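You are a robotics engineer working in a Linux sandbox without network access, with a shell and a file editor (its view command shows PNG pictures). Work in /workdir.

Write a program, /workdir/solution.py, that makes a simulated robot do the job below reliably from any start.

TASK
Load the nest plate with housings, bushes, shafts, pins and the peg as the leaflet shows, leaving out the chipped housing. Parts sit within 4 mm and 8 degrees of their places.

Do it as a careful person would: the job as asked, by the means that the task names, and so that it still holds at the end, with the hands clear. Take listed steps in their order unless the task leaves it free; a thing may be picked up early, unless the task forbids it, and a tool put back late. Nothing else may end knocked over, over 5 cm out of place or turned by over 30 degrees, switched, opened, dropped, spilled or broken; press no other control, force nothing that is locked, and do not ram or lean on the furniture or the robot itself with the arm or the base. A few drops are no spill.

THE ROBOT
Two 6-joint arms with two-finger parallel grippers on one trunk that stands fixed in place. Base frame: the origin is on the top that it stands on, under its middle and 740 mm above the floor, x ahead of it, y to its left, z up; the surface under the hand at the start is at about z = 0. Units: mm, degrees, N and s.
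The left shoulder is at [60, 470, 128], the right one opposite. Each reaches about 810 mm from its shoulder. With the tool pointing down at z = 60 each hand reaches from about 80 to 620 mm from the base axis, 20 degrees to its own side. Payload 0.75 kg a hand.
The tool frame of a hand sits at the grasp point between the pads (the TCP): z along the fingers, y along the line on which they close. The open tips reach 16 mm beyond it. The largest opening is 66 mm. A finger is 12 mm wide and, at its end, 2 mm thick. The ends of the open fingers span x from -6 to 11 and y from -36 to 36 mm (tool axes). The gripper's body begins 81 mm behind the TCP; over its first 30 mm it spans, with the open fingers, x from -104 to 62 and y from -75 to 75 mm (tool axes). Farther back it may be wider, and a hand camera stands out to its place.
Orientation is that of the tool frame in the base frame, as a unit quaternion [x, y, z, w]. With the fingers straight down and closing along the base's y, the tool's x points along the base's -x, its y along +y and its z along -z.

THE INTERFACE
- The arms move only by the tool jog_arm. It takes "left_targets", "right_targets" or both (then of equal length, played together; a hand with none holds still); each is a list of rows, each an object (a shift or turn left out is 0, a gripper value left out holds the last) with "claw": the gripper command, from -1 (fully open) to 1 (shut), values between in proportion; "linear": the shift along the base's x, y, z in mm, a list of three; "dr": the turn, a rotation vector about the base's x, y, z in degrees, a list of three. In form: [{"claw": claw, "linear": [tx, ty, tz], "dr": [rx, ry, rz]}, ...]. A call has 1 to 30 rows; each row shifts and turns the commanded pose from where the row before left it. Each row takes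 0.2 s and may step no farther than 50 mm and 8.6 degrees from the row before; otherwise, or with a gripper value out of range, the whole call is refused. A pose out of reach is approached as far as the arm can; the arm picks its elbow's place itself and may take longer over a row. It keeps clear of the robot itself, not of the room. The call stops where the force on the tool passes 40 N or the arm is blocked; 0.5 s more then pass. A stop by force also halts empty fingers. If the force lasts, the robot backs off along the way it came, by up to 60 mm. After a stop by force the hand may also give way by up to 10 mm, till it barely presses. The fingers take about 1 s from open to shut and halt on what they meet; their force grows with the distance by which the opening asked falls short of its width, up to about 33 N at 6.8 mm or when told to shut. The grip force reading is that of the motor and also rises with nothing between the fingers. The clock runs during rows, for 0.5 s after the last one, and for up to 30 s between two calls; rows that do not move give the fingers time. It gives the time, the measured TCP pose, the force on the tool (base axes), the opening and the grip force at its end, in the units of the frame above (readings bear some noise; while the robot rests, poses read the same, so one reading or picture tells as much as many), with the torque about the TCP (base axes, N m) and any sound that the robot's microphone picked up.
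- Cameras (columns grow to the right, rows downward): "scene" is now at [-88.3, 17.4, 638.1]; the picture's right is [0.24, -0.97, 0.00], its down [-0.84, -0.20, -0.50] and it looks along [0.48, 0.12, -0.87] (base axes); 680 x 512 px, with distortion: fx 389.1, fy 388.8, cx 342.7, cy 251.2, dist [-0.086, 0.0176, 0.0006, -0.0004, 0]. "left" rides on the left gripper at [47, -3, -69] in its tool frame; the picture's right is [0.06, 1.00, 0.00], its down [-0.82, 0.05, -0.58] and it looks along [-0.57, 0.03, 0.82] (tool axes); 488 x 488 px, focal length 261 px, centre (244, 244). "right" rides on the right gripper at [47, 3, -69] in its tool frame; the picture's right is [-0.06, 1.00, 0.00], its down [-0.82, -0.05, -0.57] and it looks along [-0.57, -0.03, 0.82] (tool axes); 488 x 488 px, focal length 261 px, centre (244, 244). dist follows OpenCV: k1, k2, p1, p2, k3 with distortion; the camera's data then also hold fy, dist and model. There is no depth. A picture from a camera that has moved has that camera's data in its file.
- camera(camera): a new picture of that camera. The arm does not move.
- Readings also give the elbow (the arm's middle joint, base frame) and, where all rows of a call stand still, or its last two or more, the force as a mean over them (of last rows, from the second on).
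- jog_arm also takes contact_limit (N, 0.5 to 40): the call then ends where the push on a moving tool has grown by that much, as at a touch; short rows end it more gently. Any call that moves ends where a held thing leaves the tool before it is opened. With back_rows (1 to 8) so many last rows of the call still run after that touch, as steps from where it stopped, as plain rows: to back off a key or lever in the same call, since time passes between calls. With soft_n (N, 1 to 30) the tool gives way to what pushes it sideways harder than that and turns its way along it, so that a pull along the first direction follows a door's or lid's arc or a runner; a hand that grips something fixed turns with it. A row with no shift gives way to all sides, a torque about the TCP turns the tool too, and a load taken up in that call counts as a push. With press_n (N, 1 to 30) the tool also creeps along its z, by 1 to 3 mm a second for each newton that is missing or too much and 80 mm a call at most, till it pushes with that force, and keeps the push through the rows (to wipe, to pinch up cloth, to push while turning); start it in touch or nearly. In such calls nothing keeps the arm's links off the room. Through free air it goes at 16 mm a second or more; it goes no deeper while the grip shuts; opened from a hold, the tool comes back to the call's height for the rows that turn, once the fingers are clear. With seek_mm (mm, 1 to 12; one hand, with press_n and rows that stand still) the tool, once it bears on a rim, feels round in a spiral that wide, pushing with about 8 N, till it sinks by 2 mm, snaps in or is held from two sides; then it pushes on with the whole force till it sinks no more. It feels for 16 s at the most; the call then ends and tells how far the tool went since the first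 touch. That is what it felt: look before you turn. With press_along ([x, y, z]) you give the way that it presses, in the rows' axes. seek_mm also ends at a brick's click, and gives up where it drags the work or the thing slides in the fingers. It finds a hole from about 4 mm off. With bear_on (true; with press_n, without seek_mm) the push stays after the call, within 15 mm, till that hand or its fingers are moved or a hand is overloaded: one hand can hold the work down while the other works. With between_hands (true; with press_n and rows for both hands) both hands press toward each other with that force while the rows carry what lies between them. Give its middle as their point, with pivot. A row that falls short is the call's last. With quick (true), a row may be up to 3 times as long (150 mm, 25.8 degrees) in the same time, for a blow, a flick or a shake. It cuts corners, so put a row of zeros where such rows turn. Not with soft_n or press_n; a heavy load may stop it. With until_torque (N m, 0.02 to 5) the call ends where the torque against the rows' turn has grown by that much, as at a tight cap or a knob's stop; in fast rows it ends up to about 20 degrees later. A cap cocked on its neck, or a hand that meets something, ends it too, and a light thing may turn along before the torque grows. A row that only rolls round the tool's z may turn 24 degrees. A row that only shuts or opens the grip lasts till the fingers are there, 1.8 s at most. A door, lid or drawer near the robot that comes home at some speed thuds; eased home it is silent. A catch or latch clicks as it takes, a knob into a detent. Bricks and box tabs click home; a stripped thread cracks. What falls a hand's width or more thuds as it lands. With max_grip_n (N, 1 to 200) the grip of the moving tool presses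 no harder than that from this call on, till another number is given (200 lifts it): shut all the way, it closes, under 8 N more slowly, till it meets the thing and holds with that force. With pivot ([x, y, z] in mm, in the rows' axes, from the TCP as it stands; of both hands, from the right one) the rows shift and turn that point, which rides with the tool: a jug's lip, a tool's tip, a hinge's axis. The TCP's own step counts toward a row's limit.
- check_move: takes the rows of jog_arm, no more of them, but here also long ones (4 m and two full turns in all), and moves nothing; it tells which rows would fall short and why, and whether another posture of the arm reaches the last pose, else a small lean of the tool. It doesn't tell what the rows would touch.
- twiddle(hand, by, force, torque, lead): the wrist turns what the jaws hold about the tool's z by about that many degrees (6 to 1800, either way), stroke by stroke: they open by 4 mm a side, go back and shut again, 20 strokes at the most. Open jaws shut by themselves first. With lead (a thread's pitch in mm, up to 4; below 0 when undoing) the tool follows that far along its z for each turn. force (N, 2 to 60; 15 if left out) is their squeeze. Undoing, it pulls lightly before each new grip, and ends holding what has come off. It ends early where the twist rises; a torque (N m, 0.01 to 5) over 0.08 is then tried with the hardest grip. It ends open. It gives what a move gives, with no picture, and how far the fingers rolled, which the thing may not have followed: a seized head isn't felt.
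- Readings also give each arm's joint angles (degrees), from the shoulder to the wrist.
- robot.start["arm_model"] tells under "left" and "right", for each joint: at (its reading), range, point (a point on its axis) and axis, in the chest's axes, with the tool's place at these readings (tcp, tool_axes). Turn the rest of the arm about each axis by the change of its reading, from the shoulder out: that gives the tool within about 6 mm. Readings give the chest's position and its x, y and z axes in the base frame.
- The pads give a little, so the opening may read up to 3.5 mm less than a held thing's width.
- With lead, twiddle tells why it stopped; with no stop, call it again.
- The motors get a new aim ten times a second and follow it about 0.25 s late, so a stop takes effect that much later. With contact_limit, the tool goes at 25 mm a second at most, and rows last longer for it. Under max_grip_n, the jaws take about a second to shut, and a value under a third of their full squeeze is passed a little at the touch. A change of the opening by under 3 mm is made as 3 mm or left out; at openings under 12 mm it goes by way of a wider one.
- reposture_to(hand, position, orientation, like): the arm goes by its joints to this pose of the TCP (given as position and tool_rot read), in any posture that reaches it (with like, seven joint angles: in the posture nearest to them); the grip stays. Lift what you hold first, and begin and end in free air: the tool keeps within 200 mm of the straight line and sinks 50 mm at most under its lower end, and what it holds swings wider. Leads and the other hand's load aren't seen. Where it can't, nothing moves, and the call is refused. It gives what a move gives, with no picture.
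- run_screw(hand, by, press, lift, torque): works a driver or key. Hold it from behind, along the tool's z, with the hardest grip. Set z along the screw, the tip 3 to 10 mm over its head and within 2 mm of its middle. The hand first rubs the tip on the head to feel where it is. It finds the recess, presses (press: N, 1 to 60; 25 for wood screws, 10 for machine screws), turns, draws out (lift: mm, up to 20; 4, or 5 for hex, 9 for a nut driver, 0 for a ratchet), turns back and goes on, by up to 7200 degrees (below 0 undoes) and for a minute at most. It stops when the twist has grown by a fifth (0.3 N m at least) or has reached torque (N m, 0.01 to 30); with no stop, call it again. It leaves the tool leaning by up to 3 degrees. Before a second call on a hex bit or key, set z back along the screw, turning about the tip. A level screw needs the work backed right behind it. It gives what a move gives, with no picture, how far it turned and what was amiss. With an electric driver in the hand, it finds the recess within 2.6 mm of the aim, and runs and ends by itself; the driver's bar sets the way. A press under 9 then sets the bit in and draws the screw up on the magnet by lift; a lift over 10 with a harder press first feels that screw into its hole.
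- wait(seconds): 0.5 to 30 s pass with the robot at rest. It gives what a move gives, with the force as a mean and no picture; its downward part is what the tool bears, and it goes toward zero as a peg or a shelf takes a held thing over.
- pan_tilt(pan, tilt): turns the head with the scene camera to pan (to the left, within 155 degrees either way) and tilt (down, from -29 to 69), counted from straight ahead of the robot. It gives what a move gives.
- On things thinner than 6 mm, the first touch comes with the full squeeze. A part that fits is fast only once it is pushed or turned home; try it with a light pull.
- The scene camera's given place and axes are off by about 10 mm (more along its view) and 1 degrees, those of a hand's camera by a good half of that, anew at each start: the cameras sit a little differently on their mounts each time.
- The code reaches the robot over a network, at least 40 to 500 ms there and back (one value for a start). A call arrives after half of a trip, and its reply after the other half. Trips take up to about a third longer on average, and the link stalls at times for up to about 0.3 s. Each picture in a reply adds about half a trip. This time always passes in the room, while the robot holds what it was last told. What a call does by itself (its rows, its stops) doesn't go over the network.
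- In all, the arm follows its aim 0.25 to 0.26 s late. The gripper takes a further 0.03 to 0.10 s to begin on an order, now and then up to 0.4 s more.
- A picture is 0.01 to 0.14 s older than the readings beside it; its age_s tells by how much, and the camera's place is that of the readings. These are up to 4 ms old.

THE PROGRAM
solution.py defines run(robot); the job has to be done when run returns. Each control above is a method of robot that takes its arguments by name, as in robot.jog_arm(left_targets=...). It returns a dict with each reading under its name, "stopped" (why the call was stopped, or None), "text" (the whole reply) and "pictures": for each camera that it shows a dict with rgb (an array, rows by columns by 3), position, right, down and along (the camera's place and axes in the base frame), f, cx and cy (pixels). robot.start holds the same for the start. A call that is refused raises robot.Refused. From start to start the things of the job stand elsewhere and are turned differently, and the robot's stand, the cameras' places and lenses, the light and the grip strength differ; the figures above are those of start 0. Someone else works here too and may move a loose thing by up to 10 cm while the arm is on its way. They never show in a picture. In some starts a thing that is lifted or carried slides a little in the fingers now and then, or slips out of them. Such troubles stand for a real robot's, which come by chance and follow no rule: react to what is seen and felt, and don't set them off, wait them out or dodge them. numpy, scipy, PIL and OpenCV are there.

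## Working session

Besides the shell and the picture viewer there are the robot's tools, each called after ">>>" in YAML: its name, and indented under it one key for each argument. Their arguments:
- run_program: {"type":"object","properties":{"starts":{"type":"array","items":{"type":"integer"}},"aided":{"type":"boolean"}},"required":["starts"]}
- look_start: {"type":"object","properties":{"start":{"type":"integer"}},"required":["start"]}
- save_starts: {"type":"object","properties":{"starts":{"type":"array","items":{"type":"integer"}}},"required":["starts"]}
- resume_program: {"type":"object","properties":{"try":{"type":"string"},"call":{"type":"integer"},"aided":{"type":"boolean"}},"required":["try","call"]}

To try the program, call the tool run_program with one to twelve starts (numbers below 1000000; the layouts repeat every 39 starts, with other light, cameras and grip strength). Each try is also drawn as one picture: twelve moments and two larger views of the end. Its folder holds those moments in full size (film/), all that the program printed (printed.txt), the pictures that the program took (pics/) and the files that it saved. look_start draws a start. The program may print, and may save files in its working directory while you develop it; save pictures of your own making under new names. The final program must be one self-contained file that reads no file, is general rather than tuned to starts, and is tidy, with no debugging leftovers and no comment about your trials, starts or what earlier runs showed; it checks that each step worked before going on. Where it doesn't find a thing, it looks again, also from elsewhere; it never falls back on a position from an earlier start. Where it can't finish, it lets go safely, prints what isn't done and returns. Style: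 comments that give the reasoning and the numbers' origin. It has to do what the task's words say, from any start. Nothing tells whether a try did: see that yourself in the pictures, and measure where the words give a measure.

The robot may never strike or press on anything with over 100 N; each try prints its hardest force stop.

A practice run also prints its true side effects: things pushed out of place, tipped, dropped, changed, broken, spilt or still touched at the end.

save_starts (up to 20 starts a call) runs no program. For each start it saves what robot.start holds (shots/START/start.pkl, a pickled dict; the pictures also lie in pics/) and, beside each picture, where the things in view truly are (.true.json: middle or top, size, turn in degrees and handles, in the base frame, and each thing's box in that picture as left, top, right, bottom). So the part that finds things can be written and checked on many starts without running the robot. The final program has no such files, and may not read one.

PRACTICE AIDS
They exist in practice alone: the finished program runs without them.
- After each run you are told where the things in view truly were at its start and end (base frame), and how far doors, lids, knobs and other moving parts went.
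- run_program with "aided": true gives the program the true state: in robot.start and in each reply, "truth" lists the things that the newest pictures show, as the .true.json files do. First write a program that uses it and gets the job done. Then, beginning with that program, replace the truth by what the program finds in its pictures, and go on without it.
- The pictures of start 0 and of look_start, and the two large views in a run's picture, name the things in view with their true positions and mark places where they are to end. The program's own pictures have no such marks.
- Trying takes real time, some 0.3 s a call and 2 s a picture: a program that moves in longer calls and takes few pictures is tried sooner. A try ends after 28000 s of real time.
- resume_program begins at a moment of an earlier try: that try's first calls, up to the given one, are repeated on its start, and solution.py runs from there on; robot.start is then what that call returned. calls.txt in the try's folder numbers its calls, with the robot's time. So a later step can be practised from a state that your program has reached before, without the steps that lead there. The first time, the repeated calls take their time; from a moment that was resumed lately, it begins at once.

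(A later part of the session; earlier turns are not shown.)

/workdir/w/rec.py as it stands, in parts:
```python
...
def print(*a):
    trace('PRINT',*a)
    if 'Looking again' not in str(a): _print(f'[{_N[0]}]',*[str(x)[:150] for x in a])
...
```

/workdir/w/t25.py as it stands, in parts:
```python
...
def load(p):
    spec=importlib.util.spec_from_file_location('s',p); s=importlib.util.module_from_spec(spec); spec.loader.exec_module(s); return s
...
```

```bash
cd /workdir && cat src/70_planning.py && cat w/t27.py
```

```text
# ---------------------------------------------------------------- planning

# The leaflet's steps in their order: which kind of part, into what, and in which nests.
GREEN_NESTS, BLUE_NESTS = ("A1", "A3", "B2"), ("A2", "B1", "B3")
STEPS = {GREEN: (None, GREEN_NESTS), BLUE: (None, BLUE_NESTS), BUSH: (GREEN, GREEN_NESTS),
         SHAFT: (BUSH, GREEN_NESTS), PIN: (BLUE, BLUE_NESTS), PEG: (None, ("READY",))}
# Above the plate's top: where a seated part's foot is, and the mouth of the hole that it stands in.
# Housings, shafts and pins stand on the pockets' floor; bushes and peg hang by flange and head.
LEVELS = {GREEN: (-1.8, 0.0), BLUE: (-1.8, 0.0), BUSH: (3.8, 18.2), SHAFT: (-1.8, 25.8), PIN: (-1.8, 21.2),
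          PEG: (2.0, 16.0)}

PAD = np.array([4.3, 0.0, 8.0])  # the middle of the pads' ends, in the tool frame
SPINS = np.arange(0, 360, 15)
# Tilting the fingers outward adds up to 100 mm of reach. The last three only serve to get round an
# obstacle on the bench; with them the camera would not see both a held part and its seat.
TILTS = (0, 15, 30, 45, -15, -30)

# Where a part is to go: a nest (None for a spot on the bench), its pose there, the height of the
# hole's mouth, and the part that has the hole.
Seat = collections.namedtuple("Seat", "nest frame mouth host")
# The tool's poses where it takes a part and where it lets go, and what lies between the fingers.
Plan = collections.namedtuple("Plan", "cost arm pick place width")
NO_PLAN = Plan(np.inf, None, None, None, None)


def seat_on(plate, kind, nest, host):
    spot = placed(plate, Plate.NESTS.get(nest, Plate.SOCKET)) if host is None else host.frame[:3, 3]
    top = plate[2, 3] if host is None else host.frame[2, 3] - LEVELS[host.kind][0]
    foot, mouth = LEVELS[kind]
    return Seat(nest, standing(*spot[:2], top + foot, yaw_of(plate) + 90), top + mouth, host)


def seat_in(bench, kind, nest):
    hosts = [thing for thing in bench.in_nest(nest) if thing.kind is STEPS[kind][0]]
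    return seat_on(bench.plate, kind, nest, hosts[0] if hosts else None)


def open_seats(bench, kind):
    """The seats that are ready for a part of that kind and still lack it."""
    host, nests = STEPS[kind]
    seats = [seat_in(bench, kind, nest) for nest in nests if kind not in [thing.kind for thing in bench.in_nest(nest)]]
    return [seat for seat in seats if seat.host or not host]


def seated_shape(kind):
    foot, mouth = LEVELS[kind]
    return BUSH_TOP if kind is BUSH else kind.shape.above(mouth - foot)


def sits_in(seat, kind, frame):
    """Is a part at this pose home? The limits lie between a seat's play and the task's 4 mm and 8 degrees."""
    miss = placed(frame, kind.height / 2 * UP) - placed(seat.frame, kind.height / 2 * UP)
    turn = wrapped(yaw_of(frame) - yaw_of(seat.frame), kind.period) if kind.period else 0
    return np.hypot(*miss[:2]) < 3.5 and -5 < miss[2] < 2.5 and lean_of(frame) < 4 and abs(turn) < 5


def seen_in(bench, views, kind, seat):
    """The pose of a part of that kind if the pictures show it home in a seat, else None.

    The outline is held level and at the seat's height, so that a part caught on a rim does not match it.
    """
    shape = seated_shape(kind)
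    middle = np.vstack(shape.bodies_at(seat.frame)).mean(0)
    others = [thing for thing in bench.things if (thing.seat, thing.kind) != (seat.nest, kind)]
    views = [view.without([body for thing in others for body in thing.bodies
                           if np.linalg.norm(thing.middle - view.eye) < np.linalg.norm(middle - view.eye)])
             for view in views]
    spread = [1.5, 1.5, 0.3, 0.2, 0.2, 3] if kind.period else [1.5, 1.5, 0.6, 0.6, 0.6, 0.01]
    frame, sureness, _ = fit(views, shape, seat.frame, spread, (5, 3, 2, 2), pose(kind.height / 2 * UP))
    shares = np.array([visible(view, shape.bodies_at(frame)) for view in views])
    if shares.sum() < 0.35 * max(len(views), 1):
        return None
    if not shape.tint:
        # An empty seat's own edges support up to half of an outline that has no colour to go by.
        alignments = [alignment(view, slopes_of(view.rgb.mean(2), 1.0), shape, frame, count=500) for view in views]
        sureness = (sureness + shares @ alignments / shares.sum()) / 2
    if kind is BUSH:
        sureness *= max(share_of(view, "brass", view.project(placed(frame, circle(13.5, 22)))) for view in views) > 0.2
    trace("  seen", kind.name, seat.nest, step_between(seat.frame, frame), sureness, shares)  #D
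    return frame if sureness > 0.57 and sits_in(seat, kind, frame) else None


def opening_for(width):
    """7 mm on either side leave room for the arm's errors, and keep the fingers off the neighbours."""
    return min(width + 14, OPEN)


def grasp(kind, frame, spin, tilt):
    """The tool's pose on a part. Tilted tips reach a little lower, so they take hold higher."""
    return hand_pose(placed(frame, kind.grip * UP) + abs(tilt) / 20 * UP, yaw_of(frame) + spin, tilt) @ pose(-PAD)


def above(tool, lowest):
    """The pose raised until a point now at the height lowest clears everything."""
    return shifted(tool, max(0.0, OVER_ALL - lowest) * UP)


def stance(arm, tool, lowest, points, obstacles, least=3.0):
    """The cost of a pose that the hand comes straight down to, with at least that much room round its points."""
    cost, points = max(strain(arm, tool), strain(arm, above(tool, lowest))), placed(tool, points)
    if cost == np.inf or points[:, 2].min() < 1.5:
        return np.inf
    room = clearance(points, obstacles)  # nothing overhangs, so the way down is no tighter than its end
    # Glare, a blind spot or a snag may be why a try failed, so the next one comes from another side.
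    cost += 2 * sum(apart(tool, other) < 40 and abs(wrapped(heading_of(tool) - heading_of(other))) < 25
                    for other in arm.shunned)
    return cost + (max(0, 18 - room) / 5) ** 2 if room > least else np.inf


def stances(arm, kind, frame, obstacles):
    """For each tilt and spin, the cost of holding a part that stands at this pose."""
    if apart(frame, pose(arm.shoulder)) > 760:
        return np.full((len(TILTS), len(SPINS)), np.inf)
    points = gripper_points(opening_for(kind.width))
    return np.array([[stance(arm, grasp(kind, frame, spin, tilt), frame[2, 3], points, obstacles) + (tilt / 18) ** 2
                      for spin in SPINS] for tilt in TILTS])


def best_pair(arm, kind, start, picks, goal, places, period):
    """The cheapest grasp that suits both ends. A round part may be set down with any spin."""
    matching = (SPINS[:, None] - SPINS) % (period or 1) == 0
    costs = np.where(matching, picks[:, :, None] + places[:, None, :], np.inf)
    i, j, k = np.unravel_index(costs.argmin(), costs.shape)
    return Plan(costs[i, j, k], arm, grasp(kind, start, SPINS[j], TILTS[i]), grasp(kind, goal, SPINS[k], TILTS[i]),
                kind.width)


def seat_stances(bench, arm, kind, seat, movers):
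    costs = stances(arm, kind, seat.frame, bench.obstacles(*movers, *bench.in_nest(seat.nest)))
    if seat.nest:
        costs[3:] = np.inf
    return costs


def plan_move(bench, arm, thing, seat):
    picks = stances(arm, thing.kind, thing.frame, bench.obstacles(thing))
    places = seat_stances(bench, arm, thing.kind, seat, [thing])
    return best_pair(arm, thing.kind, thing.frame, picks, seat.frame, places, seat.nest and thing.kind.period)


def free_spots(bench, thing, middle):
    """Seats on the bare bench round a spot, the nearest and roomiest first."""
    obstacles = bench.obstacles(thing)
    spots = grid(np.arange(-200, 201, 20), np.arange(-200, 201, 20), [0]) + np.r_[middle[:2], 0]
    spots = spots[(abs(spots[:, :2] - [330, 0]) < [270, 480]).all(1)]
    rooms = np.array([clearance(spot[None], obstacles) for spot in spots])
    order = np.argsort(np.linalg.norm(spots[:, :2] - middle[:2], axis=1) - 4 * np.minimum(rooms, 70))
    return [Seat(None, pose(spots[i]), 0.0, None) for i in order if rooms[i] > thing.kind.width / 2 + 25][:10]


def next_move(bench, arms, things, seats):
    """Share the parts out among the seats; returns the easiest move of that as (arm, part, seat), or None.

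    Where no one grasp suits both ends, the part is put on the bench, to be taken anew by the same or the other arm.
    """
    kind, costs, ways = things[0].kind, np.full((len(things), len(seats)), 1e6), {}
    picks = {(arm, i): stances(arm, kind, thing.frame, bench.obstacles(thing))
             for arm in arms for i, thing in enumerate(things)}
    places = {(arm, j): seat_stances(bench, arm, kind, seat, things) for arm in arms for j, seat in enumerate(seats)}
    for (giver, i), (taker, j) in itertools.product(picks, places):
        direct = best_pair(giver, kind, pose(), picks[giver, i], pose(), places[taker, j], kind.period).cost
        relayed = picks[giver, i].min() + places[taker, j].min() + 12
        for cost, second in ((direct if giver is taker else np.inf, None), (relayed, taker)):
            if cost + 2 * things[i].setbacks < costs[i, j]:
                costs[i, j], ways[i, j] = cost + 2 * things[i].setbacks, (giver, second)
    for i, j in sorted(zip(*linear_sum_assignment(costs)), key=costs.__getitem__):
        if (i, j) not in ways:
            break
        giver, taker = ways[i, j]
        if taker is None:
            return giver, things[i], seats[j]
        options = []
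        for spot in free_spots(bench, things[i], (190, 0) if taker is not giver else (330, giver.shoulder[1] / 2)):
            stand_in = Thing(kind, spot.frame, 1.0, 0.0)
            cost = plan_move(bench, giver, things[i], spot).cost + plan_move(bench, taker, stand_in, seats[j]).cost
            options.append((cost, spot))
        cost, spot = min(options, key=lambda option: option[0], default=(np.inf, None))
        if cost < np.inf:
            return giver, things[i], spot
    return None


def plan_aside(bench, arm, thing, held, width, tilt):
    """The easiest pose at that tilt in which a held part rests on a free spot of the bench."""
    obstacles, points, plans = bench.obstacles(thing), gripper_points(opening_for(width)), [NO_PLAN]
    # Both this arm and the regrasp that follows have it easiest about 400 mm from the shoulder.
    for spot in free_spots(bench, thing, arm.shoulder + 400 * about_z(polar(arm, pose(thing.middle))[1])[:, 0]):
        for heading in SPINS:
            tool = hand_pose((0, 0, 0), heading, tilt)
            body = np.vstack(thing.kind.shape.bodies_at(tool @ held))
            tool = shifted(tool, spot.frame[:3, 3] - np.r_[body[:, :2].mean(0), body[:, 2].min()])
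            # A part that is laid down with its top toward the shoulder would be hard to stand up from there.
            inward = (tool @ held)[:2, 2] @ (arm.shoulder - tool[:3, 3])[:2] > 0.3 * apart(tool, pose(arm.shoulder))
            plans.append(Plan(stance(arm, tool, 0, points, obstacles) + 8 * inward, arm, None, tool, width))
    return min(plans, key=lambda plan: plan.cost)


def handles(thing, goal):
    """Where level fingers can take a fallen part to bring it to the lean goal.

    Yields the part's pose, the hand's heading, the grip's height on the part, the width there,
    and the part's lean toward that heading.
    """
    kind, frame, slack = thing.kind, thing.frame, np.sin(np.radians(FALLEN))
    if kind.period and lean_of(frame) > 45:
        # The flange would bar the way to the boss, so it is taken itself, across either pair of its sides.
        length, width, thickness = np.ptp(FLANGE, axis=0)
        ways = [(frame, bearing(frame[:3, axis]) + turn, thickness / 2, across)
                for axis, across in enumerate((length, width)) for turn in (90, -90) if abs(frame[2, axis]) < slack]
    else:
        ends, grips = [frame], [kind.grip]
        if kind in REVERSIBLE:
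            ends, grips = [frame, upside_down(kind, frame)], [kind.grip, kind.height - 10]
        ways = [(end, bearing(end[:3, 2]) + spin, grip, kind.width) for end in ends for grip in grips for spin in SPINS
                if abs(np.linalg.norm(end[:2, 2]) * np.sin(np.radians(spin))) < slack]
    for end, heading, grip, width in ways:
        yield end, heading, grip, width, bearing([end[2, 2], end[:3, 2] @ about_z(heading)[:, 0]])
    if goal == 90 and abs(lean_of(frame) - 90) < 25 and not kind.period and kind.height < OPEN - 6:
        # What has rolled up against something can still be taken away by its two ends.
        for turn in (90, -90):
            yield frame, bearing(frame[:3, 2]) + turn, kind.height / 2, kind.height, 90


def plan_righting(bench, arms, thing):
    """How to stand a fallen part up on the bench or, if no grasp allows that, to lay it where one will.

    The hand tips by the change of the part's lean between taking it and setting it down; beyond
    -40 and 50 degrees its cameras would touch the bench. A housing let go at 30 degrees falls upright.
    """
    obstacles = bench.obstacles(thing)
    upright = (0, 30) if thing.kind in (GREEN, BLUE) else (0,)
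    for goal in (*upright, 90, lean_of(thing.frame)):
        picks = []
        for arm, handle, end_tilt in itertools.product(arms, handles(thing, goal), range(-40, 51, 10)):
            frame, heading, grip, width, lean = handle
            points = gripper_points(opening_for(width))
            for tilt in {end_tilt - wrapped(lean - side * goal) for side in (1, -1)}:
                # The tips reach 7 to 9 mm below the pads; they must still get past the part's middle.
                for rise in (0, 2, 4, 5.5, 8) if -46 < tilt < 56 else ():
                    tool = hand_pose(placed(frame, grip * UP) + rise * UP, heading, tilt) @ pose(-PAD)
                    cost = (stance(arm, tool, 0, points, obstacles, 1.5) + (tilt ** 2 + end_tilt ** 2) / 900
                            + rise ** 2 / 5 + abs(grip - thing.kind.grip) / 6)
                    if cost < np.inf:
                        picks.append((cost, arm, tool, frame, width, end_tilt))
        for _, arm, tool, frame, width, end_tilt in sorted(picks, key=lambda pick: pick[0]):
            plan = plan_aside(bench, arm, thing, inverse(tool) @ frame, width, end_tilt)
            if plan.cost < np.inf:
                thing.frame = frame
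                return plan._replace(pick=tool)
    return NO_PLAN


def plan_shove(bench, arms, thing):
    """How shut fingers can push a lying part by its end, along what it has rolled up against and a little off it."""
    obstacles, points, body, plans = bench.obstacles(thing), gripper_points(0), np.vstack(thing.bodies), [NO_PLAN]
    level = max(body[:, 2].min(), bench.floor(thing.middle))
    for end, veer in itertools.product((thing.frame, upside_down(thing.kind, thing.frame)), (-10, 0, 10)):
        # Tilted by 25 degrees with the tips leading, the fingers meet the end 5 mm up, after 5 mm of the way.
        way = standing(*end[:2, 3], level + 14, bearing(end[:3, 2]) + veer)
        shift = 70 * way[:3, 0]
        rooms = np.array([clearance(body + share * shift + UP, obstacles) for share in (0.5, 1, 2)])
        if not rooms[:2].all():
            continue
        for arm, aside, (turn, tilt) in itertools.product(arms, (-3, -1.5, 0, 1.5, 3), ((0, 25), (180, -25))):
            start = hand_pose(placed(way, [-13, aside, 0]), yaw_of(way) + turn, tilt) @ pose(-PAD)
            costs = [stance(arm, shifted(start, share * shift), 0, points, obstacles, 0) for share in (0, 0.5, 1)]
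            cost = np.mean(costs) + 4 * sum(ramp(rooms, 30, 0)) + (aside / 2) ** 2
            plans.append(Plan(cost, arm, start, shifted(start, shift), 0))
    return min(plans, key=lambda plan: plan.cost)


# outline ratings and colour shares for filled and empty shaft / pin seats
exec(open('/workdir/w/recs.py').read())
import re
from multiprocessing import Pool
def one(d):
    name=os.path.basename(d);R=Rec(name);S=pickle.load(open(d+'/states.pkl','rb'));out=[]
    tr=open(d+'/trace.txt').read()
    revs=[int(x) for x in re.findall(r'\[(\d+)\] review 3',tr)]
    ns=sorted(R.views)
    jobs=[]
    for n,st in S.items():
        if st['load']: continue
        if n in R.views and n not in revs and re.search(rf'\[{n}\]   seen .*\[1\.\]\n\[{n}\] [a-z]',tr): jobs.append((st,[n],True))
        if n in revs: jobs.append((st,[m for m in ns if m<=n][-3:],False))
    for st,ms,single in jobs:
        arms,B=restore(st)
        if not any(t.seat and t.kind in (BLUE,BUSH) for t in B.things): continue
        views=[R.view(m) for m in ms]
        for kind in (SHAFT,PIN):
            for nest in STEPS[kind][1]:
                seat=seat_in(B,kind,nest)
                if not seat.host: continue
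                if single and np.linalg.norm(views[0].tool[:2,3]-seat.frame[:2,3])>25: continue
                full=any(t.kind is kind for t in B.in_nest(nest))
                shape=seated_shape(kind);middle=np.vstack(shape.bodies_at(seat.frame)).mean(0)
                others=[t for t in B.things if (t.seat,t.kind)!=(seat.nest,kind)]
                vs=[v.without([b for t in others for b in t.bodies if np.linalg.norm(t.middle-v.eye)<np.linalg.norm(middle-v.eye)]) for v in views]
                frame,sup,_=fit(vs,shape,seat.frame,[1.5,1.5,0.6,0.6,0.6,0.01],(5,3,2,2),pose(kind.height/2*UP))
                sh=np.array([visible(v,shape.bodies_at(frame)) for v in vs])
                if sh.sum()<0.35*len(vs): continue
                al=[alignment(v,slopes_of(v.rgb.mean(2),1.0),shape,frame,count=500) for v in vs]
                sure=(sup+sh@al/sh.sum())/2
                host=seat.host.kind;F=[]
                # points on the host's top that a seated part would hide
                ring=placed(pose([*frame[:2,3],0]),circle({SHAFT:13,PIN:16}[kind],seat.mouth,72))
                for v in vs:
                    px=v.project(ring);body=v.project(np.vstack(shape.bodies_at(frame)))
                    hull=body[cv2.convexHull(body.astype(np.float32),returnPoints=False)[:,0]]
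                    ins=within_hull(hull,px,-1.5)&v.shows(px)
                    F.append((ins.sum(),float((sample(v.tint(host.tint),px)*ins).sum())))
                core=np.vstack([circle(kind.width/4,h,6) for h in seat.mouth-seat.frame[2,3]+np.linspace(2,14,5)])
                C=[(v.shows(v.project(placed(frame,core))).sum(),share_of(v,host.tint,v.project(placed(frame,core)))) for v in vs]
                out.append((name,ms[-1],kind.name,nest,full,single,sure,sum(f[0] for f in F),sum(f[1] for f in F)/max(1,sum(f[0] for f in F)),sum(c[0]*c[1] for c in C)/max(1,sum(c[0] for c in C))))
    return out
if __name__=='__main__':
    ds=sorted(sum([glob.glob(f'/workdir/runs/{r}_start*') for r in sys.argv[1:]],[]))
    pickle.dump(sum(Pool(2).map(one,ds,1),[]),open('/tmp/t27.pkl','wb'))
```

```bash
cd /workdir && sed -n 310,385p src/80_job.py; cat w/recs.py; cat w/rec.py; cat w/drop.py; cat w/ed.py
```

```text
                self.miss(thing)
                raise Setback(f"a {thing.kind.name} may be standing on its head")
        plan = plan_move(self.bench, arm, thing, seat)
        if not thing.whole or plan.cost == np.inf:
            raise Setback("a chipped housing stays where it is" if not thing.whole else "no room for the fingers")
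        return plan

    def pick(self, thing, plan):
        """Take the part and lift it clear of what it stood on."""
        arm, kind = plan.arm, thing.kind
        change = step_between(arm.tool, hovering(plan.pick))
        if np.linalg.norm(change[:3]) > 15 or np.linalg.norm(change[3:]) > 8:
            self.hover(plan)
        self.bench.things.remove(thing)
        self.load, pad = thing, placed(plan.pick, PAD)
        # The last look is taken with the tips 8 mm over the part.
        arm.opening = opening_for(plan.width)
        arm.move(shifted(plan.pick, (np.vstack(thing.bodies)[:, 2].max() + 16 - pad[2]) * UP))
        shape = kind.shape if thing.astray else self.bench.resting(kind, thing.frame)[1]
        frame, sureness = measure(self.bench.masked(arm.look(), kind), kind, shape, thing.frame)
        trace("  close look", frame[:3, 3] - thing.frame[:3, 3], sureness)  #D
        if sureness < 0.35 or apart(frame, thing.frame) > 8:
            if not thing.astray:
                raise Setback(f"a {kind.name} has gone from under the hand")
            frame = thing.frame  # among other parts, one picture tells less than the three that found it
        pad, thing.frame = placed(frame @ inverse(thing.frame), pad), frame
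        self.descend(arm, PAD, pad + 6 * UP, 1.5)
        arm.move(shifted(arm.swung(PAD, pad), (pad - placed(arm.tool, PAD)) * UP), 6)
        trace("  grasp miss", placed(inverse(arm.tool), pad) - PAD)  #D
        if np.linalg.norm(pad - placed(arm.tool, PAD)) > 7:
            raise Setback(f"the hand does not get down to a {kind.name}")
        before, self.held = arm.tool, inverse(arm.tool) @ frame
        arm.set_fingers(0)
        trace("  width", arm.width)  #D
        # The pads give by about 1.5 mm.
        if abs(arm.width + 1.5 - plan.width) > 4:
            arm.set_fingers(opening_for(max(plan.width, arm.width)))
            raise Setback(f"the fingers missed a {kind.name}")
        # The hand creeps while it shuts. It then centres the part between the fingers and squares it to them.
        held = inverse(nudged(before, 0.7 * step_between(before, arm.tool))) @ frame
        squaring = turned(np.degrees(np.cross(held[:3, 2], held[:3, 2] * [1, 0, 1])))
        middle = placed(held, kind.height / 2 * UP)
        self.taken = self.held = pose(middle * [1, 0, 1], squaring) @ shifted(held, -middle)
        # Straight up and slowly at first, as a shaft stands 15 mm deep in its rack.
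        arm.move(shifted(arm.tool, 22 * UP), 8, free=False)

    def shove(self, thing, plan):
        """Push a lying part out of a tight place. It may roll on, so it counts as missing."""
        arm = plan.arm
        self.travel(arm, hovering(plan.pick), OPEN / 8)
        arm.set_fingers(0)
        self.descend(arm, PAD, placed(plan.pick, PAD) + 25 * UP, 1.0)
        arm.move(shifted(arm.tool, (plan.pick - arm.tool)[2, 3] * UP), 6, free=False)
        thing.frame = shifted(thing.frame, (plan.place - plan.pick)[:3, 3])
        self.mishap, self.troubled = thing.middle, True
        self.miss(thing)
        arm.move(plan.place, 3, free=False)
        arm.move(hovering(arm.tool))

    # ---- placing

    def sight_seat(self, view, kind, seat):
        """Measure a seat anew, by the part that has its hole or else by the plate; None if that is not seen."""
        plate = self.bench.plate
        if seat.host:
            host = seat.host.kind
            seat.host.frame = standing(*seat.host.frame[:2, 3], Plate.TOP + LEVELS[host][0], yaw_of(seat.host.frame))
            found = fit([view], seated_shape(host), seat.host.frame,
                        [2, 2, 0.3, 0.05, 0.05, 2 if host.period else 0.01])
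            trace("  host", found.frame[:3, 3] - seat.host.frame[:3, 3], found.support, found.count)  #D
            if found.support < 0.5:
                return None
            seat.host.frame = found.frame
            return seat_on(plate, kind, seat.nest, seat.host)
        view = view.without([body for thing in self.bench.things for body in thing.bodies])
        if kind is PEG:
exec(open('/workdir/w/dev.py').read())
class Rec:
    def __init__(s,name):
        s.dir=glob.glob(f'/workdir/runs/{name}*')[0]
        s.start,s.log,views=pickle.load(open(s.dir+'/rec.pkl','rb'))[:3]
        s.views={v[0]:v for v in views}
    def pic(s,n):
        p=list(s.log[n-1][2]['pictures'].values())[0]
        return dict(p,rgb=cv2.imdecode(p['rgb'],1))
    def view(s,n):
        _,side,frame,tool,w=s.views[n][:5]
        v=View(s.pic(n),frame);v.hide([placed(tool,b) for b in finger_bodies(w)]);v.tool=tool;v.side=side;v.width=w
        return v
def crop(v,centre,half=60,size=400,raw=False):
    u=v.project(np.array(centre,float)); 
    M=np.array([[size/2/half,0,size/2-u[0]*size/2/half],[0,size/2/half,size/2-u[1]*size/2/half]])
    if v.rgb.shape[0]==v.rgb.shape[1]: M=np.array([[-1,0,size],[0,-1,size]])@np.vstack([M,[0,0,1]])
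    im=cv2.warpAffine(np.clip(v.rgb[...,::-1]*1.2,0,255).astype(np.uint8),M,(size,size),flags=cv2.INTER_CUBIC)
    return im,M
def overlay(im,M,v,shape,frame,col=(0,0,255)):
    P,N,K=shape.edges(v,frame); uv=v.project(placed(frame,P)); ok=v.shows(uv)
    for u,o in zip(uv@M[:,:2].T+M[:,2],ok): cv2.circle(im,tuple(u.round().astype(int).tolist()),1,col if o else (255,255,0),-1)
    return im
KINDS={k.name:k for k in (GREEN,BLUE,BUSH,SHAFT,PIN,PEG,RACK,STAND)}
def restore(s):
    arms=[Arm(FakeRobot,side) for side in SHOULDERS]
    for a,d in zip(arms,s['arms']): vars(a).update(d)
    B=Bench(s['plate'],s['leaflet'],Obstacle(*s['wall']))
    for d in s['things']:
        t=Thing(KINDS[d['kind']],d['frame'],1,1);vars(t).update(d,kind=t.kind);B.things.append(t)
    return arms,B
import pickle, time, traceback
_N=[0];_LOG=[];_OUT=[]
_print=print
def trace(*a):
    _OUT.append(' '.join([f'[{_N[0]}]']+[np.array2string(np.asarray(x),precision=1,suppress_small=True) if isinstance(x,np.ndarray) else (f'{x:.2f}' if isinstance(x,float) else str(x)) for x in a]))
def print(*a):
    trace('PRINT',*a)
    if 'Looking again' not in str(a): _print(f'[{_N[0]}]',*[str(x)[:150] for x in a])
class _Rec:
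    def __init__(s,r): s.r=r;s.start=r.start;s.Refused=r.Refused
    def __getattr__(s,n):
        def call(**k):
            _N[0]+=1;r=getattr(s.r,n)(**k);d=dict(r)
            if d.get('pictures'): d['pictures']={c:dict(p,rgb=cv2.imencode('.png',p['rgb'])[1]) for c,p in d['pictures'].items()}
            _LOG.append((n,k,d))
            if r.get('stopped') or 'out of reach' in r['text'] or 'sound' in r['text']: trace('!!',n,r.get('stopped'),[l[:150] for l in r['text'].split('\n') if 'reach' in l or 'sound' in l])
            return r
        return call
_run=run
_look=Arm.look;_VIEWS=[]
def _l(self):
    v=_look(self);_VIEWS.append((_N[0],self.side,v.frame,self.tool,self.width,self.errors));v.n=_N[0];return v
Arm.look=_l
_STATES={};_JOB=[]
_KINDS={k.name:k for k in (GREEN,BLUE,BUSH,SHAFT,PIN,PEG,RACK,STAND)}
def _snap(job):
    b=job.bench
    return copy.deepcopy(dict(arms=[{k:v for k,v in vars(a).items() if k!='robot'} for a in job.arms],working=job.working and job.working.side,head_error=job.head_error,
        plate=b.plate,leaflet=b.leaflet,wall=tuple(b.wall),things=[dict(vars(t),kind=t.kind.name) for t in b.things],
        load=job.load and dict(vars(job.load),kind=job.load.kind.name),hold=(job.taken,job.held,job.mishap),
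        mirages=[(t.kind.name,t.frame) for t in b.mirages],flags=([(k.name,s) for k,s in job.missing],[k.name for k in job.searched],job.troubled,job.reviewed)))
def _restore(job,s):
    for a,d in zip(job.arms,s['arms']): vars(a).update(d)
    job.working={a.side:a for a in job.arms}.get(s['working']);job.head_error=s['head_error']
    job.bench=Bench(s['plate'],s['leaflet'],Obstacle(*s['wall']))
    def mk(d):
        t=Thing(_KINDS[d['kind']],d['frame'],1,1);vars(t).update(d,kind=t.kind);return t
    job.bench.things=[mk(d) for d in s['things']]
    if 'hold' in s: job.load=s['load'] and mk(s['load']);job.taken,job.held,job.mishap=s['hold']
    job.bench.mirages=[Thing(_KINDS[k],f,0,0) for k,f in s.get('mirages',[])]
    if 'flags' in s: m,k,job.troubled,job.reviewed=s['flags'];job.missing=[(_KINDS[a],b) for a,b in m];job.searched={_KINDS[a] for a in k}
_init=Job.__init__
def _i(self,robot): _init(self,robot);_JOB[:]=[self]
Job.__init__=_i
def _wrap(name):
    f=getattr(Job,name)
    def g(self,*a):
        _STATES.setdefault(_N[0],_snap(self));return f(self,*a)
    setattr(Job,name,g)
_wrap('advance');_wrap('recover');_wrap('review')
_HUNTS=[]
_fa=getattr(Bench,'find_astray',None)
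def _f(self,views,kind,spot):
    _HUNTS.append(dict(n=_N[0],views=[v.n for v in views],kind=kind.name,spot=spot,state=_snap(_JOB[0])))
    t=time.process_time();r=_fa(self,views,kind,spot)
    if r: trace('  found',r.middle,'lean',lean_of(r.frame),r.rating,'cpu',time.process_time()-t)
    return r
Bench.find_astray=_f
def run(robot):
    t0=time.time()
    try: _run(_Rec(robot))
    except Exception: _print(traceback.format_exc()[-700:]);trace(traceback.format_exc())
    trace('real',time.time()-t0,'cpu',time.process_time())
    open('trace.txt','w').write('\n'.join(_OUT)+'\n')
    pickle.dump(_HUNTS,open('hunts.pkl','wb'))
    pickle.dump(_STATES,open('states.pkl','wb'))
    pickle.dump((dict(robot.start),_LOG,_VIEWS),open('rec.pkl','wb'))
# dev only: let parts go on purpose, to practise the recovery
_HAZ={'green housing':.002,'blue housing':.002,'bush':.008,'shaft':.012,'pin':.010,'peg':.025};_DROPS=[]
_rng=np.random.default_rng(int(time.time()*1e6)%2**31)
_play=Arm.play;_ARMED=[False]
def _p(self,rows):
    job=_JOB[0]
    if job.holds(self) and _ARMED[0] and any(rows):
        hits=[i for i in range(min(len(rows),26)) if _rng.random()<_HAZ[job.load.kind.name]*(job.load.kind.name not in _DROPS)]
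        if hits:
            i=hits[0];c=1-2*min(self.width+9,66)/OPEN
            part=[dict(r,claw=1) for r in rows[:i]]+[dict(r,claw=c) for r in rows[i:i+3]]
            self.note(self.robot.jog_arm(**{self.side+'_targets':part}))
            self.note(self.robot.jog_arm(**{self.side+'_targets':[{'claw':1},{'claw':1}]}))
            self.command,self.command_known=self.joints-self.lag(self.joints),False
            _DROPS.append(job.load.kind.name);trace('DROP',job.load.kind.name,(self.tool@job.held)[:3,3],self.width)
            raise Setback('injected drop')
    return _play(self,rows)
Arm.play=_p
def _arm(name,before,after):
    f=getattr(Job,name)
    def g(self,*a):
        if before is not None: _ARMED[0]=before
        r=f(self,*a)
        if after is not None: _ARMED[0]=after
        return r
    setattr(Job,name,g)
_arm('pick',False,True);_arm('descend',False,None)
def sub(path, old, new):
    s=open(path).read(); assert s.count(old)==1,(path,old[:60],s.count(old)); open(path,'w').write(s.replace(old,new))
def between(path, a, b, new):
    s=open(path).read(); i=s.index(a); j=s.index(b,i) if b else len(s); open(path,'w').write(s[:i]+new+s[j:])
G,A,V,S,R,C,F,P,J=['/workdir/src/'+n+'.py' for n in '10_geometry 20_arm 30_view 40_shapes 50_room 60_calibration 65_finding 70_planning 80_job'.split()]
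```

```bash
cd /workdir && sed -i 's/^import re$/import re, os/' w/t27.py && time OMP_NUM_THREADS=1 timeout 560 python3 w/t27.py 026 027 028 030 2>&1 | tail
```

```text
real	0m22.318s
user	0m38.618s
sys	0m3.188s
```

```bash
cd /workdir && python3 - <<'E'
import pickle,numpy as np
R=pickle.load(open('/tmp/t27.pkl','rb'))
print(len(R))
for kind in ('shaft','pin'):
  for single in (True,False):
    for full in (True,False):
        r=[x for x in R if x[2]==kind and x[4]==full and x[5]==single]
        if not r: continue
        a=np.array([x[6:] for x in r],float)
        print(kind,'single' if single else 'three','full' if full else 'empty',len(r))
        for j,n in enumerate(('sure','n','ring','core')):
            print('   ',n,np.percentile(a[:,j],[0,2,10,50,90,98,100]).round(2))
print('full with high ring')
for x in R:
    if x[4] and (x[8]>0.25 or x[6]<0.65): print(x[:6],np.round(x[6:],2))
print('empty with high sure')
for x in R:
    if not x[4] and x[6]>0.48: print(x[:6],np.round(x[6:],2))
E
```

```text
798
shaft single full 142
    sure [0.6  0.68 0.73 0.83 0.9  0.91 0.92]
    n [15. 15. 16. 17. 18. 18. 18.]
    ring [0.   0.   0.   0.18 0.39 0.5  1.  ]
    core [0.01 0.03 0.12 0.33 0.84 0.92 0.97]
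shaft single empty 139
    sure [0.2  0.23 0.3  0.4  0.64 0.7  0.73]
    n [15. 16. 16. 17. 18. 19. 19.]
    ring [1. 1. 1. 1. 1. 1. 1.]
    core [0.01 0.38 0.47 0.85 1.   1.   1.  ]
shaft three full 44
    sure [0.7  0.71 0.73 0.79 0.85 0.87 0.88]
    n [18.   24.02 28.   40.   47.7  48.14 49.  ]
    ring [0.01 0.01 0.02 0.1  0.26 0.36 0.41]
    core [0.01 0.16 0.26 0.37 0.56 0.6  0.63]
shaft three empty 48
    sure [0.2  0.22 0.26 0.34 0.42 0.45 0.47]
    n [19.   24.64 28.7  41.   47.   48.   48.  ]
    ring [1. 1. 1. 1. 1. 1. 1.]
    core [0.73 0.73 0.75 0.85 0.99 1.   1.  ]
pin single full 137
    sure [0.68 0.69 0.72 0.84 0.88 0.9  0.91]
    n [22. 22. 23. 24. 26. 27. 28.]
    ring [0.   0.   0.   0.   0.03 0.07 0.09]
    core [0.   0.   0.01 0.13 0.26 0.31 0.34]
pin single empty 131
    sure [0.15 0.18 0.25 0.33 0.49 0.57 0.67]
    n [22.  22.6 23.  25.  27.  27.  28. ]
    ring [0.36 0.66 1.   1.   1.   1.   1.  ]
    core [0.   0.   0.02 0.1  0.6  0.74 0.91]
pin three full 25
    sure [0.58 0.6  0.65 0.7  0.76 0.77 0.77]
    n [24.   24.96 27.8  61.   65.   65.52 66.  ]
    ring [0.   0.   0.   0.01 0.03 0.04 0.05]
    core [0.04 0.05 0.07 0.1  0.18 0.25 0.25]
pin three empty 132
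    sure [0.17 0.2  0.24 0.32 0.41 0.44 0.48]
    n [21.   24.86 37.   55.   65.   66.   66.  ]
    ring [0.72 0.88 0.95 0.99 1.   1.   1.  ]
    core [0.21 0.23 0.27 0.56 0.81 0.9  0.92]
full with high ring
('026_start208', 287, 'shaft', 'A3', True, True) [ 0.9  16.    0.3   0.18]
('026_start209', 414, 'shaft', 'A3', True, True) [ 0.86 16.    0.35  0.17]
('026_start209', 438, 'shaft', 'B2', True, True) [ 0.89 17.    0.39  0.14]
('026_start210', 294, 'shaft', 'A3', True, True) [ 0.83 16.    0.26  0.16]
('026_start212', 267, 'shaft', 'A3', True, True) [ 0.89 17.    0.42  0.27]
('026_start212', 290, 'shaft', 'B2', True, True) [ 0.9  17.    0.34  0.16]
('026_start215', 336, 'shaft', 'A3', True, True) [ 0.9  17.    0.31  0.18]
('026_start216', 319, 'shaft', 'A3', True, True) [ 0.87 16.    0.34  0.17]
('026_start216', 345, 'shaft', 'B2', True, True) [ 0.83 17.    0.41  0.15]
('026_start217', 330, 'shaft', 'B2', True, True) [ 0.61 18.    0.15  0.25]
('026_start217', 360, 'shaft', 'A1', True, True) [ 0.87 17.    0.31  0.17]
('026_start218', 359, 'shaft', 'A3', True, True) [ 0.78 16.    0.38  0.25]
('026_start219', 368, 'shaft', 'A3', True, True) [ 0.82 17.    0.35  0.41]
('026_start219', 391, 'shaft', 'B2', True, True) [ 0.83 16.    0.32  0.25]
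('027_start235', 344, 'shaft', 'A1', True, True) [ 0.82 16.    0.26  0.14]
('027_start236', 467, 'shaft', 'B2', True, True) [ 0.71 16.    0.51  0.95]
('027_start236', 519, 'shaft', 'A3', True, True) [ 0.83 16.    0.25  0.21]
('027_start243', 271, 'shaft', 'A3', True, True) [ 0.83 16.    0.42  0.26]
('027_start248', 309, 'shaft', 'A3', True, True) [ 0.8  16.    0.37  0.31]
('027_start248', 333, 'shaft', 'B2', True, True) [ 0.79 16.    0.3   0.12]
('027_start260', 302, 'shaft', 'B2', True, True) [ 0.8  16.    0.32  0.15]
('027_start262', 337, 'shaft', 'A1', True, True) [ 0.88 16.    0.36  0.19]
('027_start267', 305, 'shaft', 'A3', True, True) [ 0.85 16.    0.38  0.18]
('028_start302', 312, 'shaft', 'A3', True, True) [ 0.91 17.    0.28  0.13]
('028_start302', 336, 'shaft', 'B2', True, True) [ 0.83 17.    0.29  0.14]
('028_start303', 369, 'shaft', 'B2', True, True) [ 0.89 16.    0.37  0.12]
('028_start304', 309, 'shaft', 'A3', True, True) [ 0.65 17.    0.06  0.16]
('028_start304', 394, 'shaft', 'B2', True, True) [ 0.88 16.    0.34  0.14]
('028_start304', 422, 'shaft', 'A1', True, True) [ 0.91 16.    0.26  0.1 ]
('028_start305', 295, 'shaft', 'A3', True, True) [ 0.86 15.    0.43  0.4 ]
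('028_start306', 402, 'shaft', 'A3', True, True) [ 0.85 17.    0.42  0.19]
('028_start307', 465, 'shaft', 'A1', True, True) [ 0.9  16.    0.28  0.16]
('028_start309', 364, 'shaft', 'A3', True, True) [ 0.88 16.    0.41  0.41]
('028_start310', 315, 'shaft', 'A3', True, True) [ 0.9  15.    0.43  0.22]
('028_start310', 485, 'shaft', 'A1', True, False) [ 0.8  26.    0.25  0.43]
('030_start312', 353, 'shaft', 'A3', True, True) [ 0.73 16.    0.27  0.1 ]
('030_start312', 398, 'shaft', 'A1', True, False) [ 0.86 29.    0.26  0.32]
('030_start313', 609, 'shaft', 'A1', True, True) [ 0.72 17.    0.51  0.97]
('030_start314', 388, 'shaft', 'A3', True, True) [ 0.71 16.    0.5   0.91]
('030_start315', 318, 'shaft', 'A3', True, True) [ 0.9  16.    0.39  0.24]
('030_start315', 341, 'shaft', 'B2', True, True) [ 0.91 16.    0.36  0.19]
('030_start317', 501, 'shaft', 'A1', True, True) [ 0.9  16.    0.28  0.04]
('030_start318', 367, 'shaft', 'A3', True, True) [ 0.6 17.   1.   0.8]
('030_start318', 393, 'shaft', 'B2', True, True) [ 0.91 17.    0.4   0.37]
('030_start318', 597, 'shaft', 'A1', True, False) [ 0.81 30.    0.35  0.38]
('030_start318', 597, 'pin', 'B1', True, False) [ 0.62 26.    0.    0.1 ]
('030_start318', 641, 'shaft', 'A1', True, False) [ 0.81 28.    0.41  0.48]
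('030_start318', 641, 'pin', 'B1', True, False) [ 0.58 24.    0.05  0.18]
('030_start318', 667, 'shaft', 'A3', True, True) [ 0.89 17.    0.5   0.24]
('030_start318', 694, 'shaft', 'A1', True, False) [ 0.8  28.    0.3   0.45]
('030_start319', 371, 'shaft', 'A1', True, True) [ 0.88 16.    0.3   0.16]
('030_start320', 418, 'shaft', 'A3', True, True) [ 0.77 16.    0.35  0.14]
('030_start321', 399, 'shaft', 'B2', True, True) [ 0.83 16.    0.27  0.06]
('030_start321', 451, 'shaft', 'A1', True, False) [ 0.73 18.    0.32  0.48]
('030_start403', 324, 'shaft', 'A1', True, True) [ 0.7  17.    0.31  0.77]
('030_start403', 352, 'shaft', 'A3', True, True) [ 0.88 16.    0.31  0.24]
('030_start403', 377, 'shaft', 'B2', True, True) [ 0.88 16.    0.26  0.15]
('030_start406', 431, 'shaft', 'A1', True, True) [ 0.86 16.    0.26  0.15]
empty with high sure
('026_start206', 292, 'shaft', 'A3', False, True) [ 0.59 18.    1.    0.79]
('026_start206', 315, 'shaft', 'B2', False, True) [ 0.68 17.    1.    0.6 ]
('026_start206', 336, 'shaft', 'A1', False, True) [ 0.51 17.    1.    0.93]
('026_start208', 239, 'shaft', 'B2', False, True) [ 0.56 17.    1.    0.55]
('026_start209', 387, 'shaft', 'A1', False, True) [ 0.54 18.    1.    0.49]
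('026_start210', 126, 'pin', 'A2', False, True) [ 0.52 26.    1.    0.12]
('026_start210', 200, 'shaft', 'B2', False, True) [ 0.59 19.    1.    0.43]
('026_start211', 258, 'shaft', 'A1', False, True) [ 0.54 17.    1.    0.93]
('026_start214', 241, 'shaft', 'B2', False, True) [ 0.64 19.    1.    0.45]
('026_start214', 372, 'shaft', 'A3', False, True) [ 0.67 19.    1.    0.47]
('026_start216', 293, 'shaft', 'A1', False, True) [ 0.55 17.    1.    0.52]
('026_start217', 230, 'shaft', 'A3', False, True) [ 0.59 19.    1.    0.6 ]
('026_start218', 128, 'pin', 'B1', False, True) [ 0.55 27.    1.    0.07]
('027_start235', 152, 'pin', 'B1', False, True) [ 0.53 26.    1.    0.05]
('027_start236', 444, 'shaft', 'B2', False, True) [6.5e-01 1.7e+01 1.0e+00 1.0e-02]
('027_start242', 246, 'shaft', 'B2', False, True) [ 0.58 19.    1.    0.36]
('027_start243', 199, 'shaft', 'A1', False, True) [ 0.6  18.    1.    0.44]
('027_start245', 207, 'shaft', 'A3', False, True) [ 0.48 17.    1.    0.85]
('027_start245', 265, 'shaft', 'B2', False, True) [ 0.62 17.    1.    0.8 ]
('027_start248', 154, 'pin', 'A2', False, True) [ 0.5  27.    1.    0.03]
('027_start248', 261, 'shaft', 'A1', False, True) [ 0.58 18.    1.    0.47]
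('027_start259', 205, 'shaft', 'B2', False, True) [ 0.72 19.    1.    0.72]
('027_start259', 229, 'shaft', 'A3', False, True) [ 0.67 19.    1.    0.81]
('027_start260', 231, 'shaft', 'A3', False, True) [ 0.64 17.    1.    0.71]
('027_start262', 201, 'shaft', 'B2', False, True) [ 0.65 18.    1.    0.62]
('027_start262', 241, 'shaft', 'A3', False, True) [ 0.56 18.    1.    0.71]
('027_start267', 131, 'pin', 'A2', False, True) [ 0.49 26.    1.    0.08]
('027_start268', 204, 'shaft', 'A3', False, True) [ 0.51 17.    1.    0.76]
('027_start272', 150, 'pin', 'A2', False, True) [ 0.67 26.    1.    0.12]
('027_start272', 202, 'shaft', 'A3', False, True) [ 0.69 17.    1.    0.61]
('027_start272', 232, 'shaft', 'B2', False, True) [ 0.5  17.    1.    0.66]
('028_start300', 265, 'shaft', 'B2', False, True) [ 0.49 17.    1.    0.67]
('028_start300', 289, 'shaft', 'A3', False, True) [ 0.62 18.    1.    0.71]
('028_start301', 325, 'shaft', 'B2', False, True) [ 0.53 18.    1.    0.66]
('028_start303', 202, 'shaft', 'A3', False, True) [ 0.73 19.    1.    0.85]
('028_start304', 169, 'pin', 'B1', False, True) [ 0.53 26.    1.    0.1 ]
('028_start304', 239, 'shaft', 'A3', False, True) [ 0.72 18.    1.    0.85]
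('028_start307', 236, 'shaft', 'B2', False, True) [ 0.7  18.    1.    0.67]
('028_start307', 269, 'shaft', 'A3', False, True) [ 0.64 18.    1.    0.92]
('028_start308', 206, 'shaft', 'A3', False, True) [ 0.7  17.    1.    0.77]
('028_start309', 199, 'pin', 'B3', False, True) [ 0.59 26.    1.    0.08]
('028_start311', 173, 'pin', 'A2', False, True) [ 0.56 26.    1.    0.13]
('028_start311', 236, 'pin', 'B3', False, False) [ 0.48 34.    1.    0.25]
('028_start311', 280, 'shaft', 'A3', False, True) [ 0.51 18.    1.    0.87]
('028_start311', 313, 'shaft', 'B2', False, True) [ 0.67 18.    1.    0.67]
('030_start312', 304, 'shaft', 'A3', False, True) [ 0.5  18.    1.    0.42]
('030_start314', 213, 'pin', 'A2', False, True) [ 0.48 26.    1.    0.04]
('030_start314', 254, 'pin', 'B3', False, True) [ 0.5 26.   1.   0.1]
('030_start315', 193, 'pin', 'B3', False, True) [ 0.5  27.    1.    0.05]
('030_start317', 282, 'shaft', 'B2', False, True) [ 0.56 18.    1.    0.59]
('030_start317', 314, 'shaft', 'A3', False, True) [ 0.57 18.    1.    0.66]
('030_start319', 135, 'pin', 'A2', False, True) [ 0.55 26.    1.    0.05]
('030_start319', 189, 'pin', 'B1', False, True) [5.0e-01 2.6e+01 1.0e+00 2.0e-02]
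('030_start319', 237, 'shaft', 'A3', False, True) [ 0.69 18.    1.    0.62]
('030_start321', 225, 'pin', 'B3', False, True) [ 0.58 27.    1.    0.05]
('030_start321', 270, 'shaft', 'A1', False, True) [ 0.53 18.    1.    0.42]
('030_start403', 199, 'shaft', 'A1', False, True) [ 0.55 18.    1.    0.45]
('030_start403', 225, 'shaft', 'B2', False, True) [ 0.58 18.    1.    0.5 ]
('030_start406', 298, 'shaft', 'A3', False, True) [ 0.64 18.    1.    0.73]
('030_start406', 330, 'shaft', 'B2', False, True) [ 0.57 18.    1.    0.73]
```

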